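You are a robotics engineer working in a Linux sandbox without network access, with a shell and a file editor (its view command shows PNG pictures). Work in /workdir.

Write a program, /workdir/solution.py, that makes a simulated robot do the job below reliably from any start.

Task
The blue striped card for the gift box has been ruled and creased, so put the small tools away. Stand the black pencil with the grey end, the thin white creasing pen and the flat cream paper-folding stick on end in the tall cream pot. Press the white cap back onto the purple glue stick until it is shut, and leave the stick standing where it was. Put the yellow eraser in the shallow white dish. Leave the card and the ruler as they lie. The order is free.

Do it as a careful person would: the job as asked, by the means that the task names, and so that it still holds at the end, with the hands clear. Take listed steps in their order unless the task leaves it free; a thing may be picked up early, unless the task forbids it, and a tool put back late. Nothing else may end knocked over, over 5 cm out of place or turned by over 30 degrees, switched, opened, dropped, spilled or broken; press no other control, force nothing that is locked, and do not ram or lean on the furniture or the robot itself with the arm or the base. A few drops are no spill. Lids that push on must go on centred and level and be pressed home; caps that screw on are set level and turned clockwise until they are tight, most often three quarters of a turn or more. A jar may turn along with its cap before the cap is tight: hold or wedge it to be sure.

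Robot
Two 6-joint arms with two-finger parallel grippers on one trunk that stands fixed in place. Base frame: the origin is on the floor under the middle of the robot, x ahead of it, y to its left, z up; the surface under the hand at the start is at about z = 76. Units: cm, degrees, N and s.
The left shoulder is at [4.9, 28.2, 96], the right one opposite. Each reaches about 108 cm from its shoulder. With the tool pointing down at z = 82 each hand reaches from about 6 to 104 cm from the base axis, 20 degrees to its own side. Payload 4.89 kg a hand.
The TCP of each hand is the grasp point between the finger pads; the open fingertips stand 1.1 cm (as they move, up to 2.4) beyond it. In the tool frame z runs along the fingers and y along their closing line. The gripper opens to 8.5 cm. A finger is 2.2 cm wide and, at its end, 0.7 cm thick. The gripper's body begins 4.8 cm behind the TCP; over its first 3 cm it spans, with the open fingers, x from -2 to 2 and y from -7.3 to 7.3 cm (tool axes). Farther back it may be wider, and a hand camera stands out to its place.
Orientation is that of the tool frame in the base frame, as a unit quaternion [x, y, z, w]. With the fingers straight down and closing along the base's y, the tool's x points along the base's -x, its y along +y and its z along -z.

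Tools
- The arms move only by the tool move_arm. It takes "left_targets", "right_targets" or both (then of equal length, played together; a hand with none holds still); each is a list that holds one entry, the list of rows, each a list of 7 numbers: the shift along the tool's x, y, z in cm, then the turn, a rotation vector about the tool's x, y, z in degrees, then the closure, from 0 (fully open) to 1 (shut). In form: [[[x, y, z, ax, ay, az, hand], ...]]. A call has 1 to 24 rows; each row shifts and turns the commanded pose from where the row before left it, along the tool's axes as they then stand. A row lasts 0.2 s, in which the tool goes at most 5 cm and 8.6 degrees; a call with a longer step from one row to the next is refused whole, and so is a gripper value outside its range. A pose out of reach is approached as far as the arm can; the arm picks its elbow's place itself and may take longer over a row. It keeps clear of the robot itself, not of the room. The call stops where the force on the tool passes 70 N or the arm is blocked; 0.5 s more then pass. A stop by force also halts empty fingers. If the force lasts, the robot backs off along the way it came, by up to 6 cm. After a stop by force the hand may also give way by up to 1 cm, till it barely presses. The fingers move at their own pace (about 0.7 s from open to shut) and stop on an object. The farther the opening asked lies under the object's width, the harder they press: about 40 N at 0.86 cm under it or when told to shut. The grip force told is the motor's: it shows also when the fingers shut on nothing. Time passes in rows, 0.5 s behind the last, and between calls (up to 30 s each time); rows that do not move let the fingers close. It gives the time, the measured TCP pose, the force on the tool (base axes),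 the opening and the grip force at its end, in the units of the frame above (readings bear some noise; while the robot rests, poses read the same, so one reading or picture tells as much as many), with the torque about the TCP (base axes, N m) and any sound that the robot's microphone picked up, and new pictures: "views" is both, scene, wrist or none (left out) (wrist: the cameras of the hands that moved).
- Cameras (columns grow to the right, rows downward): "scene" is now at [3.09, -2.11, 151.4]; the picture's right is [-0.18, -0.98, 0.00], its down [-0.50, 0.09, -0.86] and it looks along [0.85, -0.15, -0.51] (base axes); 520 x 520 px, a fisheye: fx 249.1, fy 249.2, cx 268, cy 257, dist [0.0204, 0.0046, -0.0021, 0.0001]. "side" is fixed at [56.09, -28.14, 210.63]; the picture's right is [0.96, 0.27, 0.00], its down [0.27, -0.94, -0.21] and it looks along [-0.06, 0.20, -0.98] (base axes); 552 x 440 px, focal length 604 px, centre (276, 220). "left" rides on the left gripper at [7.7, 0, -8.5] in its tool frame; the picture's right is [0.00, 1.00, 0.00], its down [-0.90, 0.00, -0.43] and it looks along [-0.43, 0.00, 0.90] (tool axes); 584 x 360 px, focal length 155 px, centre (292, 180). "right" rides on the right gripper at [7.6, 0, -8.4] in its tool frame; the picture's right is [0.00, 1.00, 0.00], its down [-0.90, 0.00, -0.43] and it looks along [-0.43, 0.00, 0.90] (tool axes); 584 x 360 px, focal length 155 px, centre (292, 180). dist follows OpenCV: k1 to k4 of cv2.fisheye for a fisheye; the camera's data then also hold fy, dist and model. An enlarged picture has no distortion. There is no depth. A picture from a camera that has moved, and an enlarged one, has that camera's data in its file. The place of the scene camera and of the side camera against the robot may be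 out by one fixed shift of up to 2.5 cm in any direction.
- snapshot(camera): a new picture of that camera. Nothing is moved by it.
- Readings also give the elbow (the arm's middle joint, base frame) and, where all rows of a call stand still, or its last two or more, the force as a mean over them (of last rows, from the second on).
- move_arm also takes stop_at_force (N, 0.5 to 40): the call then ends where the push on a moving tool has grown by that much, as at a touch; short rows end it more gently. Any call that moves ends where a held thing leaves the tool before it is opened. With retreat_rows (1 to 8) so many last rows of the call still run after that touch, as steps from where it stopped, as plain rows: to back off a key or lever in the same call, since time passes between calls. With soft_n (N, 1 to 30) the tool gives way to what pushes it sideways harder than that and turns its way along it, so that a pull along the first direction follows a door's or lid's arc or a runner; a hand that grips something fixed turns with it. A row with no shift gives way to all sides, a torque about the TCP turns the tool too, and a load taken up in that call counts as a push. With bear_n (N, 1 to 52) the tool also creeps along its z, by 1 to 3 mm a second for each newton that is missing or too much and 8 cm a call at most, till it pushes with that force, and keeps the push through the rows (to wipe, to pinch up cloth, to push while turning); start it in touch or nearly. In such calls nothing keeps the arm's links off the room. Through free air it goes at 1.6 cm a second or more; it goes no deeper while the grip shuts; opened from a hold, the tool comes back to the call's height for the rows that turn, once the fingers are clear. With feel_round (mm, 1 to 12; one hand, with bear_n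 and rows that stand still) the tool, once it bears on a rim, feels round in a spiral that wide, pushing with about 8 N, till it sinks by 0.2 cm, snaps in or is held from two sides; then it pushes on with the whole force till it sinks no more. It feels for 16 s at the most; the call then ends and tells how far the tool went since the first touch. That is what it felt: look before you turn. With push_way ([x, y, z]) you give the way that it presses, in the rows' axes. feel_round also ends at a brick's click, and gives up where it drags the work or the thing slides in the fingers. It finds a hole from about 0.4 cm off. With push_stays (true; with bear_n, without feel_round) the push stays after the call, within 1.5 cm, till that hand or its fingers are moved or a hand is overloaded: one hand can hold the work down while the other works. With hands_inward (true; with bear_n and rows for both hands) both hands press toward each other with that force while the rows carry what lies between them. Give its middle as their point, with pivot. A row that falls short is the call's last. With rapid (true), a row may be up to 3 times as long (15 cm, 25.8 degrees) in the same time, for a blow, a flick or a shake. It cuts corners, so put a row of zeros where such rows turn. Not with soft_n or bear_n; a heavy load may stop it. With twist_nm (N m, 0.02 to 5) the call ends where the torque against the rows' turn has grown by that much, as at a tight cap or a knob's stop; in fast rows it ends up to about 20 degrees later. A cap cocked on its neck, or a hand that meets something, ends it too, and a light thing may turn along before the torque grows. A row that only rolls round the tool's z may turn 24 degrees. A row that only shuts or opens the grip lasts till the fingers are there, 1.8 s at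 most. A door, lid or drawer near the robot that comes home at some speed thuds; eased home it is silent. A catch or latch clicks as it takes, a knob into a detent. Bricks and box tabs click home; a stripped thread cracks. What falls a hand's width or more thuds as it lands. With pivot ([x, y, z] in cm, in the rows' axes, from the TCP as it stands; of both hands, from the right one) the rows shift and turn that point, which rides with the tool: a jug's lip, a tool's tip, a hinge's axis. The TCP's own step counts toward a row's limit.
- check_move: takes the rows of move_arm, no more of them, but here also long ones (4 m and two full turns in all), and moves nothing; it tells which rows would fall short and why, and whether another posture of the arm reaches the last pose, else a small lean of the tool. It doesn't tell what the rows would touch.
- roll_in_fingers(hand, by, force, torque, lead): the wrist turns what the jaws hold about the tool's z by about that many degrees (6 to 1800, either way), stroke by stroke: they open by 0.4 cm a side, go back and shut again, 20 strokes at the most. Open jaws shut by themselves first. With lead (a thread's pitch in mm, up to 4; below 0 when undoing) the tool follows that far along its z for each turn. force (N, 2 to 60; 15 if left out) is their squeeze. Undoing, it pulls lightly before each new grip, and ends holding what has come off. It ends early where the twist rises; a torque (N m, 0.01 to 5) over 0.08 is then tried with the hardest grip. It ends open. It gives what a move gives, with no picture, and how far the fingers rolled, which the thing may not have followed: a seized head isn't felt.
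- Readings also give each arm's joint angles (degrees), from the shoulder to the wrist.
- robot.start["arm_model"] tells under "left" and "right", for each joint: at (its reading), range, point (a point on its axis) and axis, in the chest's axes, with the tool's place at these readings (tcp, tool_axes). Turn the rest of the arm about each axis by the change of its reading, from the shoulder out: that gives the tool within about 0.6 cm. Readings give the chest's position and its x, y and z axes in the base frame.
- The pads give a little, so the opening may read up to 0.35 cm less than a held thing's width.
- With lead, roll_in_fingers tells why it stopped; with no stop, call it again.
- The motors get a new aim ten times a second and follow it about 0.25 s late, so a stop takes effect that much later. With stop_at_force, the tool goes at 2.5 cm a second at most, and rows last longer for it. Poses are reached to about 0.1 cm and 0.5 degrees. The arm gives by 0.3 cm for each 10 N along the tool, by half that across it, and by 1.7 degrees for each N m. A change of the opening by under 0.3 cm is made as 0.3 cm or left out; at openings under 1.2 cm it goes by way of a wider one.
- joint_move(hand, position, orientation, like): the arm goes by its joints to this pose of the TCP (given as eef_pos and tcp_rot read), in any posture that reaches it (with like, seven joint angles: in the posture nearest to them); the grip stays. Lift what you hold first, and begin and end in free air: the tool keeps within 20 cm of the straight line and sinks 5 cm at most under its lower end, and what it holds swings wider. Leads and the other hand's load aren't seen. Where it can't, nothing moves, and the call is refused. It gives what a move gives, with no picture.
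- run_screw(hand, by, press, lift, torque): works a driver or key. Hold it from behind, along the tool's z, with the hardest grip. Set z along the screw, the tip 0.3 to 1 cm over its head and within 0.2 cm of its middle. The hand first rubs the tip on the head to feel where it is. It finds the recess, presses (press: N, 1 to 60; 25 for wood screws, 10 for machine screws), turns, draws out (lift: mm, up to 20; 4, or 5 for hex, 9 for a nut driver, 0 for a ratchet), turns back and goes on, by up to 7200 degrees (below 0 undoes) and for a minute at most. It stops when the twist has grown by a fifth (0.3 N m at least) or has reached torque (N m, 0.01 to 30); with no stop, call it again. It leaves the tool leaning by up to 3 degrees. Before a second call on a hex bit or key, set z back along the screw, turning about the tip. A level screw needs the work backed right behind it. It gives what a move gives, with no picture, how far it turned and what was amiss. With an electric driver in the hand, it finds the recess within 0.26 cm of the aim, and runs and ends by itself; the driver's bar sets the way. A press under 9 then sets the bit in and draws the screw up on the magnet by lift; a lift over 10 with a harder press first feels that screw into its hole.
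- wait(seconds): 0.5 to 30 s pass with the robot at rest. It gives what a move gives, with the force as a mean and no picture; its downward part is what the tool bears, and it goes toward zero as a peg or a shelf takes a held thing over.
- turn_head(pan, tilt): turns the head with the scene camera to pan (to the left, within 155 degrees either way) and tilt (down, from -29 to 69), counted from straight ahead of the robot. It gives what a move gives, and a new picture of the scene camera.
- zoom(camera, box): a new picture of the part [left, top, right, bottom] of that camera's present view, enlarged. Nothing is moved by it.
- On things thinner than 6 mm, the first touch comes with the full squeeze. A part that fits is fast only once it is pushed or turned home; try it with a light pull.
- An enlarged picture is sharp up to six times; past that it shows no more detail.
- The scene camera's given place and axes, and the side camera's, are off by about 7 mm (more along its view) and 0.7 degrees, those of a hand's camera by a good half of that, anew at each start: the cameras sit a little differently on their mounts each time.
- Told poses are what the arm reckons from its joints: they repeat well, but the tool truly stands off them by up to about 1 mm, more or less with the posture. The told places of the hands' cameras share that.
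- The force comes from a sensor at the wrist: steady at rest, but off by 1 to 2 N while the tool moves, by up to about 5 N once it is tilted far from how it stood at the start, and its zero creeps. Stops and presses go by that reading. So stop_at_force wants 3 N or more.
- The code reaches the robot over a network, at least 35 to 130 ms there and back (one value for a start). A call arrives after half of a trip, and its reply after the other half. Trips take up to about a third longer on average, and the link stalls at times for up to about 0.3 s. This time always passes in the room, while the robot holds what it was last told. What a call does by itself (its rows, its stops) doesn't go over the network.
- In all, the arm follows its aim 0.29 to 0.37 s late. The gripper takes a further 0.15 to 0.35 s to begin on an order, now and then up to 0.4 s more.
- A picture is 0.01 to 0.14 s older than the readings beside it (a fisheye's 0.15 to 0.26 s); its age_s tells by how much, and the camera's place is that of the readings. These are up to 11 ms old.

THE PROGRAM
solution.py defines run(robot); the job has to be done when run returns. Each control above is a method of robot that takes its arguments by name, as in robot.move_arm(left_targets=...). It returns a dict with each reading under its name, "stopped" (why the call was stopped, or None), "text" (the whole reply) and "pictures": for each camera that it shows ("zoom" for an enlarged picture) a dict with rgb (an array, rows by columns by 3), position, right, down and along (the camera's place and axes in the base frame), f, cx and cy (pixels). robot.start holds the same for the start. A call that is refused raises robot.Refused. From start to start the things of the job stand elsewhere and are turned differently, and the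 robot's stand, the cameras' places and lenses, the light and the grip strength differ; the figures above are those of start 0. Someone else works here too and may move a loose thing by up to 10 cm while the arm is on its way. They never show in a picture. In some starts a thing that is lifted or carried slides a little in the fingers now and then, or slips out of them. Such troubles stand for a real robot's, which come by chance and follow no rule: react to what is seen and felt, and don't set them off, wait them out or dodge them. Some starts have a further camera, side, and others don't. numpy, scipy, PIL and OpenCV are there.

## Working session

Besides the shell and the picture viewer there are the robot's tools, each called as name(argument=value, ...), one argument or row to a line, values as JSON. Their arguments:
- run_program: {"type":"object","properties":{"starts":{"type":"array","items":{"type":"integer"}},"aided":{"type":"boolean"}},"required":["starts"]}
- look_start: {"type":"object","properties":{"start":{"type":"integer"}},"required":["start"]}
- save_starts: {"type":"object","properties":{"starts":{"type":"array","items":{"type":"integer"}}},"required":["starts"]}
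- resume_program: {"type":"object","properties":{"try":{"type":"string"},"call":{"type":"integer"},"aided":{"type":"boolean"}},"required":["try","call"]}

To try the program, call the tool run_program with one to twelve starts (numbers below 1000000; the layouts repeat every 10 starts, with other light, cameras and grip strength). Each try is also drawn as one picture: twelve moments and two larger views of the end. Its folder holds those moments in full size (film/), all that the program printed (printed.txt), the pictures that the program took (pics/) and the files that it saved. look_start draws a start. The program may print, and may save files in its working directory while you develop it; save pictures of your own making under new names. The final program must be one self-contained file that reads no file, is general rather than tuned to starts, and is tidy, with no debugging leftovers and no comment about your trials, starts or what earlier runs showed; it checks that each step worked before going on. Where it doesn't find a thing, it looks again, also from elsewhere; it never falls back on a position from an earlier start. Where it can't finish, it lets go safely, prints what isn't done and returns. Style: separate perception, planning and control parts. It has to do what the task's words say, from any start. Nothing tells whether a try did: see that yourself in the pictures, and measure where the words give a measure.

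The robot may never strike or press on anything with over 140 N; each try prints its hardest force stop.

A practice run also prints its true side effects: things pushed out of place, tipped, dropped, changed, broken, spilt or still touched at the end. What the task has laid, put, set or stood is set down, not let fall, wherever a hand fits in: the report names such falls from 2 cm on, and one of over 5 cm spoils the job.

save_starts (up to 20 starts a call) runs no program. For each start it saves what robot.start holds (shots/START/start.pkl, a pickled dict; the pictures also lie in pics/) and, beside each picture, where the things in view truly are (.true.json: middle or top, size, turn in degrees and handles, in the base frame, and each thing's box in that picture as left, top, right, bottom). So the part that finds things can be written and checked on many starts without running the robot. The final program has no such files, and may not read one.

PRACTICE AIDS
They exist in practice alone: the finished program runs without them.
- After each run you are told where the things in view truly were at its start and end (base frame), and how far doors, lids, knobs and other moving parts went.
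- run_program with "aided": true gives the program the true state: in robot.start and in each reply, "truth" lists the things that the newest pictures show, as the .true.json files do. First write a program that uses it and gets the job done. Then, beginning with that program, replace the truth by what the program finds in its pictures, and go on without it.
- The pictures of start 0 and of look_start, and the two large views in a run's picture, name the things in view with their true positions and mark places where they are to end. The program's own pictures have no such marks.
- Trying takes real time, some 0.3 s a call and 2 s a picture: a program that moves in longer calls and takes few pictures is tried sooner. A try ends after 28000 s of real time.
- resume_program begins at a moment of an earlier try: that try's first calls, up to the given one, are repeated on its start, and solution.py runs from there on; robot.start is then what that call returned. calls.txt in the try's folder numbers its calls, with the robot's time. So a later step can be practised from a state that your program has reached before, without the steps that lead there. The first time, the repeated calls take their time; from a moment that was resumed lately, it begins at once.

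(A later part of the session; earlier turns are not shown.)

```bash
        if not stopped and np.linalg.norm(self.position - position) > 0.6 + abs(self.push) / 15.0:
            stopped = "it fell short"
        turned_as_told = Rotation.from_matrix(axes.T @ self.axes).magnitude() < np.radians(1.0)
        self.aim = self.position if stopped else position
        self.aim_axes = axes if turned_as_told or not stopped else self.axes
        return stopped

    def travel(self, waypoints):
        """Move through free air, and take up what the commanded pose has drifted by."""
        self.move(*waypoints, step=4.0 if self.held is None else 3.0)
        error = self.position - self.aim
        if np.linalg.norm(error) > 0.12:
            self.aim = self.aim + 0.8 * error
            self.move(waypoints[-1])

    def set_gap(self, gap):
        self.closure = float(np.clip(1.0 - gap / FULL_GAP, 0.0, 1.0))
        self.move(self.pose, rest=3)

    def release(self, play):
        self.held = None
        self.set_gap(self.gap + play)


E
cat > 5_job.py <<'E'
# ----------------------------------------------------------------------------
# The job
# ----------------------------------------------------------------------------

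class Job:
    ATTEMPTS = 5

    def __init__(self, robot):
        self.robot = robot
        self.world = World()
        self.arms = {side: Arm(robot, side) for side in ("left", "right")}
        self.eyes = Eyes(robot, self.world, self.arms)
        self.planner = Planner(robot.start, self.world, self.arms)
        self.done = set()
        self.failed_insertions = []

    def go(self, arm, goal, ignore=()):
        for other in self.arms.values():
            if other is not arm:
                self.rest(other)
        path = self.planner.path(arm.side, goal, arm.held, ignore)
        if path is None:
            raise Setback(f"the {arm.side} arm has no clear path")
        arm.travel(path)

    def rest(self, arm):
        goal = REST[arm.side]
        if np.linalg.norm(arm.pose[:3] - goal[:3]) > 1.0:
            arm.travel(self.planner.path(arm.side, goal, arm.held))

    def look_from_above(self, arm, name, lead=4.0, height=SAFE_HEIGHT):
        thing = self.world.things[name]
        def poses_at(yaw):
            return [np.r_[(thing.centre + lead * level(yaw))[:2], self.world.desk + height, yaw, 0.0]]
        for _, yaw in self.planner.yaws(arm.side, poses_at, arm.gap, ()):
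            self.go(arm, poses_at(yaw)[0])
            return self.eyes.locate(arm, name, 12.0)
        raise Setback(f"the {name} is out of reach")

    def choose_grasp(self, name, onward_cost, sides):
        thing = self.world.things[name]
        best = (UNUSABLE, None)
        tried = Counter()
        for cost, grasp in self.planner.grasps(thing, sides):
            tried[grasp.side] += 1
            if tried[grasp.side] <= 3 and cost < best[0]:
                held = thing.in_tool(grasp.pose[:3], tool_axes(*grasp.pose[3:]))
                cost += onward_cost(grasp.side, held)
                if cost < best[0]:
                    best = (cost, grasp)
        if best[1] is None:
            raise Setback(f"there is no way to grasp the {name}")
        print('  grasp',name,round(best[0],1),best[1].side,best[1].pose.round(1),best[1].gap)
        return best[1]

    def pick(self, name, onward_cost, target):
        grasp = self.choose_grasp(name, onward_cost, self.arms)
        arm = self.arms[grasp.side]
        self.look_from_above(arm, target)
        thing = self.world.things[name]
        arm.closure = 1 - grasp.gap / FULL_GAP
        self.go(arm, at_height(grasp.pose, self.world.desk + SAFE_HEIGHT))
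        seen = self.eyes.locate(arm, name, 12.0)
        if np.linalg.norm(seen.centre - thing.centre) > 1: raise Setback('moved 1')
        self.go(arm, shifted(grasp.pose, HOVER * UP), [name])
        seen = self.eyes.locate(arm, name, 2.0)
        if np.linalg.norm(seen.centre - thing.centre) > 0.3: raise Setback('moved 2')
        if arm.move(shifted(grasp.pose, 0.4 * UP), step=0.5, touch=4.0):
            raise Setback('touched early')
        if name in RODS:
            t=arm.move(shifted(grasp.pose, -0.5 * UP), step=0.12, touch=3.0)
            print('  desk touch',t,(arm.position-grasp.pose[:3]).round(2))
            arm.move(shifted(arm.pose, 0.08 * UP))
        else:
            arm.move(grasp.pose)
        arm.set_gap(0.0)
        print('  gap',arm.gap,arm.reply[arm.side+'_grip_force'],arm.push)
        arm.held = thing.in_tool(arm.position, arm.axes)
        arm.move(shifted(arm.pose, 3.0 * UP), step=1.0)
        self.check_held(arm)
        del self.world.things[name]
        return arm

    def check_held(self, arm):
        if arm.gap < 0.3:
            name, arm.held = arm.held.name, None
            raise Setback(f"the {name} is not in the hand")
        old=arm.held
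        arm.held = self.eyes.in_hand(arm)
        print('  in hand',arm.gap,(arm.held.centre-old.centre).round(2),(arm.held.axis-old.axis).round(3))

    def stand_in_pot(self, name):
        def onward_cost(side, held):
            ways = self.planner.insertions(side, held, self.world.things["pot"])
            return ways[0][0] if ways else UNUSABLE
        arm = self.pick(name, onward_cost, "pot")
        pot = self.world.things["pot"]
        failed=[]
        for _ in range(4):
            for cost, way in self.planner.insertions(arm.side, arm.held, pot, failed)[:60]:
                if self.planner.path(arm.side, insertion_pose(arm.held, pot, way, 11.0), arm.held): break
            print('  way',round(cost,1),way)
            self.go(arm, insertion_pose(arm.held, pot, way, 11.0))
            self.check_held(arm)
            pot = self.eyes.locate(arm, "pot", 2.0)
            arm.move(insertion_pose(arm.held, pot, way, 10.0))
            t = arm.move(insertion_pose(arm.held, pot, way, POT_FLOOR+0.7), step=0.4, touch=3.0)
            t = t or arm.move(insertion_pose(arm.held, pot, way, POT_FLOOR-0.7), step=0.15, touch=3.0)
            h=(arm.position+arm.axes@hanging_end(arm.held)[0])[2]-pot.foot[2]
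            print('  touch',t,round(h,2))
            self.check_held(arm)
            if h<1.5: break
            failed.append(way)
            arm.move(insertion_pose(arm.held, pot, way, 11.0),step=1.0)
        arm.release(0.8)
        arm.move(shifted(arm.pose, -4.0 * arm.aim_axes[:, 2]), step=0.8)
        self.eyes.contents(arm)
        self.look_from_above(arm, "pot", 7.0)
        self.eyes.contents(arm)
        for n in RODS:
            t=self.world.things[n]; print('    ',n,(t.foot-pot.foot).round(1),(t.top-pot.foot).round(1))

    def put_in_dish(self, name):
        def poses(held, yaw):
            dish = self.world.things["dish"]
            down = np.cross(held.axis, held.across); down *= np.sign(down[2])
            return [pose_with(held.centre, dish.foot + (DISH_FLOOR + 0.55 + h) * UP, yaw, pitch_to_hang(down)) for h in (5.0, 1.0, 0.0)]
        def options(side, held):
            return self.planner.yaws(side, lambda yaw: poses(held, yaw), 3.0, [name])
        arm = self.pick(name, lambda side, held: (options(side, held) or [(UNUSABLE,)])[0][0], "dish")
        yaw = options(arm.side, arm.held)[0][1]
        self.go(arm, poses(arm.held, yaw)[0])
        self.check_held(arm)
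        self.eyes.locate(arm, "dish", 2.0)
        p = poses(arm.held, yaw)
        arm.move(p[0])
        t = arm.move(p[1], step=0.5, touch=3.0) or arm.move(shifted(p[2], -0.6 * UP), step=0.15, touch=3.0)
        print('  touch',t,(arm.position-p[2][:3]).round(2))
        arm.release(0.9)
        arm.move(p[0], step=1.5)
        self.look_from_above(arm, "dish")
        print('    ',self.eyes.locate(arm, name, 4.0).centre-self.world.things['dish'].foot)

    def shut_glue(self, name):
        def options(side, held):
            stick = self.world.things["glue stick"]
            return self.planner.yaws(side, lambda yaw: [capping_pose(held, stick, yaw, *a) for a in ((0, 1.2, 0), (0.5, -0.2, 20), (0, -2.4, 0))], 4.0, ["cap", "glue stick"])
        arm = self.pick(name, lambda side, held: (options(side, held) or [(UNUSABLE,)])[0][0], "glue stick")
        yaw = options(arm.side, arm.held)[0][1]
        at = lambda *a: capping_pose(arm.held, self.world.things["glue stick"], yaw, *a)
        self.go(arm, at(1.2, 1.5, 0))
        self.check_held(arm)
        self.eyes.locate(arm, "glue stick", 1.0)
        arm.move(at(0.5, 0.5, 20), step=0.8, turn=4.0)
        t = (arm.move(at(0.5, -0.2, 20), at(-0.2, -0.2, 20), step=0.1, touch=3.0)
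             or arm.move(*[at(-0.2, -0.2, tilt) for tilt in (15, 10, 5, 0)], step=0.2, turn=1.3, touch=3.0)
             or arm.move(at(-0.1, -0.7, 0), at(0, -1.25, 0), step=0.1, touch=3.0))
        print('  hooked',not t)
        arm.move(at(0, -2.4, 0), step=0.1, rest=2)
        print('  snap',arm.heard('snap'),arm.push)
        arm.move(shifted(arm.pose, 0.5 * UP), step=0.3)
        arm.release(2.0)
        arm.move(shifted(arm.pose, 4.0 * UP), step=1.5)
        self.eyes.locate(arm, "glue stick", 1.5)
        print('    ',self.eyes.locate(arm, "cap", 1.5).centre-self.world.things['glue stick'].foot)

    def run(self):
        steps = {"cap": self.shut_glue, "eraser": self.put_in_dish, **{name: self.stand_in_pot for name in RODS}}
        for arm in self.arms.values():
            self.eyes.calibrate(arm)
        self.survey()
        for name, step in steps.items():
            for _ in range(3):
                try:
                    print(name, self.arms['left'].reply['clock'], self.arms['right'].reply['clock'])
                    step(name)
                    break
                except Setback as e:
                    print('SETBACK', e)
                    for arm in self.arms.values():
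                        arm.held = None
                        arm.move(at_height(arm.pose, max(arm.pose[2], 100)))
                    self.survey()
        self.survey()

    def survey(self):
        for arm in self.arms.values():
            self.rest(arm)
            arm.set_gap(FULL_GAP)
        self.eyes.survey()


def run(robot):
    job = Job(Spy(robot))
    try:
        job.run()
    finally:
        job.robot.dump()
E
cat > 2_truth.py <<'E'
from scipy.spatial import cKDTree
import pickle
NAMES={'graphite pencil':'pencil','creasing pen':'pen','paper burnisher':'folding stick','eraser':'eraser','glue stick cap':'cap','glue stick':'glue stick','brush pot':'pot','bead dish':'dish'}
class Spy:
    def __init__(s,robot):
        s.r=robot; s.start=robot.start; s.Refused=robot.Refused; s.T={}; s.log=[]; s.note(robot.start); s.last=robot.start; s.tag=None
    def note(s,r):
        for t in r.get('truth',[]):
            if t['name'] in NAMES: s.T[NAMES[t['name']]]=t
    def __getattr__(s,k):
        def f(**kw):
            r=getattr(s.r,k)(**kw); s.note(r)
            if 'left_eef_pos' in r: s.last=r
            if 'heard' in r['text']: print('  [',[l for l in r['text'].splitlines() if 'heard' in l],r['clock'],']')
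            if k in('zoom','snapshot'):
                s.log.append(dict(tag=s.tag,side=kw['camera'],pic=list(r['pictures'].values())[0],truth=dict(s.T),read={a:b for a,b in s.last.items() if a not in('pictures','truth','text')}))
            return r
        return f
    def dump(s):
        pickle.dump(dict(start=s.start,log=s.log),open('log.pkl','wb'))
        print(' '*2500)
def from_truth(n,t):
    if n in('pot','dish','glue stick','cap'): ax=UP.copy()
    else:
        L=SIZES[n]; h=t['foot_top_z'][1]-t['foot_top_z'][0]
        el=0 if h<L.thickness+0.25 else np.arcsin(min(1,h/np.hypot(L.length,L.thickness*0.7)))-np.arctan2(L.thickness*0.7,L.length)
        ax=level(t['yaw'])*np.cos(el)+UP*np.sin(el)
    return Thing.along(n,t['centre'],ax)
class Eyes:
    def __init__(s,robot,world,arms):
        s.robot,s.world,s.arms=robot,world,arms; s.mount={}
        for k,a in arms.items():
            p=robot.start['pictures'][k]
            s.mount[k]=((p['position']-a.position)@a.axes,np.array([p['right'],p['down'],p['along']])@a.axes,p)
    def shot(s,arm,pts,tag):
        o,A,p=s.mount[arm.side]; q=((pts-arm.position)@arm.axes-o)@A.T
        uv=q[:,:2]/np.maximum(q[:,2:],1)*p['f']+[p['cx'],p['cy']]
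        lo=np.clip(uv.min(0),0,[560,340]); hi=np.clip(uv.max(0),lo+20,[584,360])
        s.robot.tag=tag; s.robot.zoom(camera=arm.side,box=[int(v) for v in(*lo,*hi)])
    def calibrate(s,arm):
        s.robot.tag=('calib',); s.robot.zoom(camera=arm.side,box=[200,185,384,275])
    def survey(s):
        for k in s.arms:
            s.robot.tag=('wide',); s.robot.snapshot(camera=k)
            u0=160 if k=='left' else 424-2*144
            u0+=-20 if k=='left' else 50
            for i in range(2):
                for j in range(2):
                    s.robot.tag=('survey',); s.robot.zoom(camera=k,box=[u0+144*i,20+88*j,u0+144*i+146,20+88*j+90])
        for n,t in s.robot.T.items(): s.world.things[n]=from_truth(n,t)
        s.fixpot(); s.world.right_edge=-55+min(0,s.robot.start and 0)
    def fixpot(s):
        pot=s.world.things['pot']
        for n in RODS:
            t=from_truth(n,s.robot.T[n])
            if t.centre[2]>80:
                a=t.axis.copy()
                if (t.centre-pot.centre)[:2]@a[:2]<0: a[2]*=-1
                s.world.things[n]=Thing.along(n,t.centre,a)
            else: s.world.things[n]=t
    def box(s,t,r):
        return np.array([e+(r+t.size.width/2)*level(a) for e in(t.foot,t.top) for a in range(0,360,45)])
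    def locate(s,arm,n,r):
        s.shot(arm,s.box(s.world.things[n],r),('locate',n,r,arm.held and arm.held.name))
        t=from_truth(n,s.robot.T[n])
        for m,old in s.world.things.items():
            if np.linalg.norm(old.centre-s.robot.T[m]['centre'])>0.25: print('  !! moved',m,old.centre,s.robot.T[m],s.robot.last['clock'])
        s.world.things[n]=t; return t
    def contents(s,arm):
        p=s.world.things['pot']
        s.shot(arm,np.array([p.top+6*UP+6*level(a) for a in range(0,360,45)]+[p.foot]),('contents',)); s.fixpot()
    def in_hand(s,arm):
        h=arm.held; w=h.in_base(arm.position,arm.axes)
        s.shot(arm,s.box(w,1.0),('held',h.name,h.centre,h.axis)); T=s.robot.T[h.name]
        c=(np.array(T['centre'])-arm.position)@arm.axes
        print('    truth',T['centre'],T['yaw'],T['tilt'],T['foot_top_z'],'d',(c-h.centre).round(2))
        if np.linalg.norm(c-h.centre)<0.3: return h
        if h.name in RODS:
            a=unit((c-[-0.5,0,2.2])*[1,0,1])*np.sign(h.axis[0]); return Thing(h.name,c*[1,0,1],a,h.across)
        return Thing(h.name,c*[1,0,1],h.axis,h.across)

E
cd /workdir; cat dev/parts/{0_head,1_things,2_truth,3_planning,4_control,5_job}.py > solution.py
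cat > dev/fake.py <<'E'
import sys,time; sys.path[:0]=['/workdir','/workdir/dev']
from common import *
import solution as S
from solution import *
for i in range(10):
    s,T=load(i)
    class R: start=s
    arms={k:Arm(R,k) for k in('left','right')}; w=World(right_edge=-55)
    for t in T:
        if t['name'] in NAMES: w.things[NAMES[t['name']]]=from_truth(NAMES[t['name']],t)
    P=Planner(s,w,arms)
    if i==0:
        for k,a in arms.items(): print(P.kinematics[k].solve(a.pose[None])[0].round(1),s[k+'_joint angles'],[x.round(0) for x in P.kinematics[k].solve(REST[k][None])[:2]])
        print(P.kinematics['right'].solve(np.array([[60,-5,125,90,0.]]))[0])
    print(i,[P.path(k,REST[k]) is not None for k in arms],end=' ')
    for n in ('cap','eraser')+RODS:
        t0=time.time(); g=P.grasps(w.things[n],arms); c,gr=g[0]; o=''
        if n in RODS:
            held=w.things[n].in_tool(gr.pose[:3],tool_axes(*gr.pose[3:])); ws=P.insertions(gr.side,held,w.things['pot'])
            p=P.path(gr.side,insertion_pose(held,w.things['pot'],ws[0][1],11),held,start=shifted(gr.pose,3*UP))
            o=f'{ws[0][0]:.1f} {ws[0][1].yaw} {p and len(p)}'
        print(f'|{n[:6]} {c:.1f} {gr.side[0]} {gr.pose[3]:.0f} {gr.pose[4]:.0f} {o} {time.time()-t0:.2f}s',end='')
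    print()
E
python3 dev/fake.py
```

```text
[[  4.7   9.   99.4 108.3  90.    4.4]] [4.7, 12.0, 0.0, 80.8, 92.8, 90.1, 4.6] [array([[ -3., -31., 116., 107.,  89.,  -2.]]), array([13.])]
[[ 11.9  -0.6 109.7 109.2  90.   11.9]] [11.9, 2.2, 0.0, 91.8, 94.2, 90.0, 11.9] [array([[ -3., -31., 116., 107.,  89.,  -2.]]), array([13.])]
[[ 22.61292757  14.69582473  72.23643962  86.93226434  90.
  -67.38707243]]
0 [True, True] |cap 2.6 r 60 0  0.01s|eraser 2.6 r 32 0  0.01s|foldin 3.8 l 252 12 3.3 -150.0 3 0.27s|pen 3.8 r 76 12 3.6 150.0 3 0.13s|pencil 3.7 l 46 12 3.0 -150.0 3 0.20s
1 [True, True] |cap 2.6 l 0 0  0.01s|eraser 2.7 r 36 0  0.01s|foldin 3.9 r 275 20 3.1 -45.0 3 0.22s|pen 3.8 r 307 12 3.6 135.0 3 0.13s|pencil 6.5 l 120 4 3.1 75.0 3 0.20s
2 [True, True] |cap 2.3 r 15 0  0.01s|eraser 2.8 l -88 0  0.01s|foldin 3.6 r 27 12 3.2 150.0 3 0.23s|pen 4.7 r 0 12 4.6 150.0 3 0.13s|pencil 3.6 l 1 12 3.0 -150.0 3 0.20s
3 [True, True] |cap 2.3 r 45 0  0.01s|eraser 2.7 r 43 0  0.01s|foldin 3.9 r 10 12 3.2 -90.0 3 0.22s|pen 4.7 l -45 12 4.6 -150.0 3 0.13s|pencil 3.6 l 338 12 2.9 -150.0 3 0.24s
4 [True, True] |cap 2.4 r 60 0  0.01s|eraser 2.8 r -42 0  0.01s|foldin 4.4 r 25 20 3.0 -30.0 3 0.22s|pen 4.6 r 353 20 3.3 -30.0 3 0.13s|pencil 3.6 l 328 12 2.9 -135.0 3 0.20s
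5 [True, True] |cap 2.3 l -30 0  0.01s|eraser 2.9 r 75 0  0.01s|foldin 3.6 r 20 12 3.3 -105.0 3 0.21s|pen 4.8 r 100 12 3.6 120.0 3 0.13s|pencil 3.6 l 337 12 3.3 -135.0 3 0.20s
6 [True, True] |cap 2.3 r 45 0  0.01s|eraser 2.9 r 79 0  0.01s|foldin 3.9 l -36 12 3.2 -135.0 3 0.21s|pen 4.8 r 40 12 4.6 -75.0 3 0.13s|pencil 3.7 l 286 12 2.9 -135.0 3 0.20s
7 [True, True] |cap 2.5 r 45 0  0.01s|eraser 2.9 r 277 0  0.01s|foldin 3.6 r 20 12 3.2 150.0 3 0.22s|pen 3.8 r 111 12 3.6 150.0 3 0.13s|pencil 3.7 l 22 12 2.9 75.0 3 0.20s
8 [True, True] |cap 2.3 r 45 0  0.01s|eraser 2.6 l -15 0  0.01s|foldin 4.1 r 85 12 3.2 -90.0 3 0.21s|pen 3.7 r 79 12 3.6 -90.0 3 0.13s|pencil 3.6 l 350 12 3.0 -150.0 3 0.20s
9 [True, True] |cap 2.3 r 30 0  0.01s|eraser 2.8 r 68 0  0.01s|foldin 4.1 r -82 12 3.3 -120.0 3 0.22s|pen 4.2 r 117 12 3.7 -120.0 3 0.13s|pencil 4.7 r 4 12 3.2 -120.0 3 0.20s
```

```bash
cd /workdir && ls -R dev | head -50 && wc -l dev/parts/*
```

```text
dev:
a.png
b.png
common.py
fake.py
lib0.py
m_scene.png
m_side.png
mont.py
parts

dev/parts:
0_head.py
1_things.py
2_truth.py
3_planning.py
4_control.py
5_job.py
   18 dev/parts/0_head.py
  113 dev/parts/1_things.py
   81 dev/parts/2_truth.py
  287 dev/parts/3_planning.py
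  102 dev/parts/4_control.py
  198 dev/parts/5_job.py
  799 total
```

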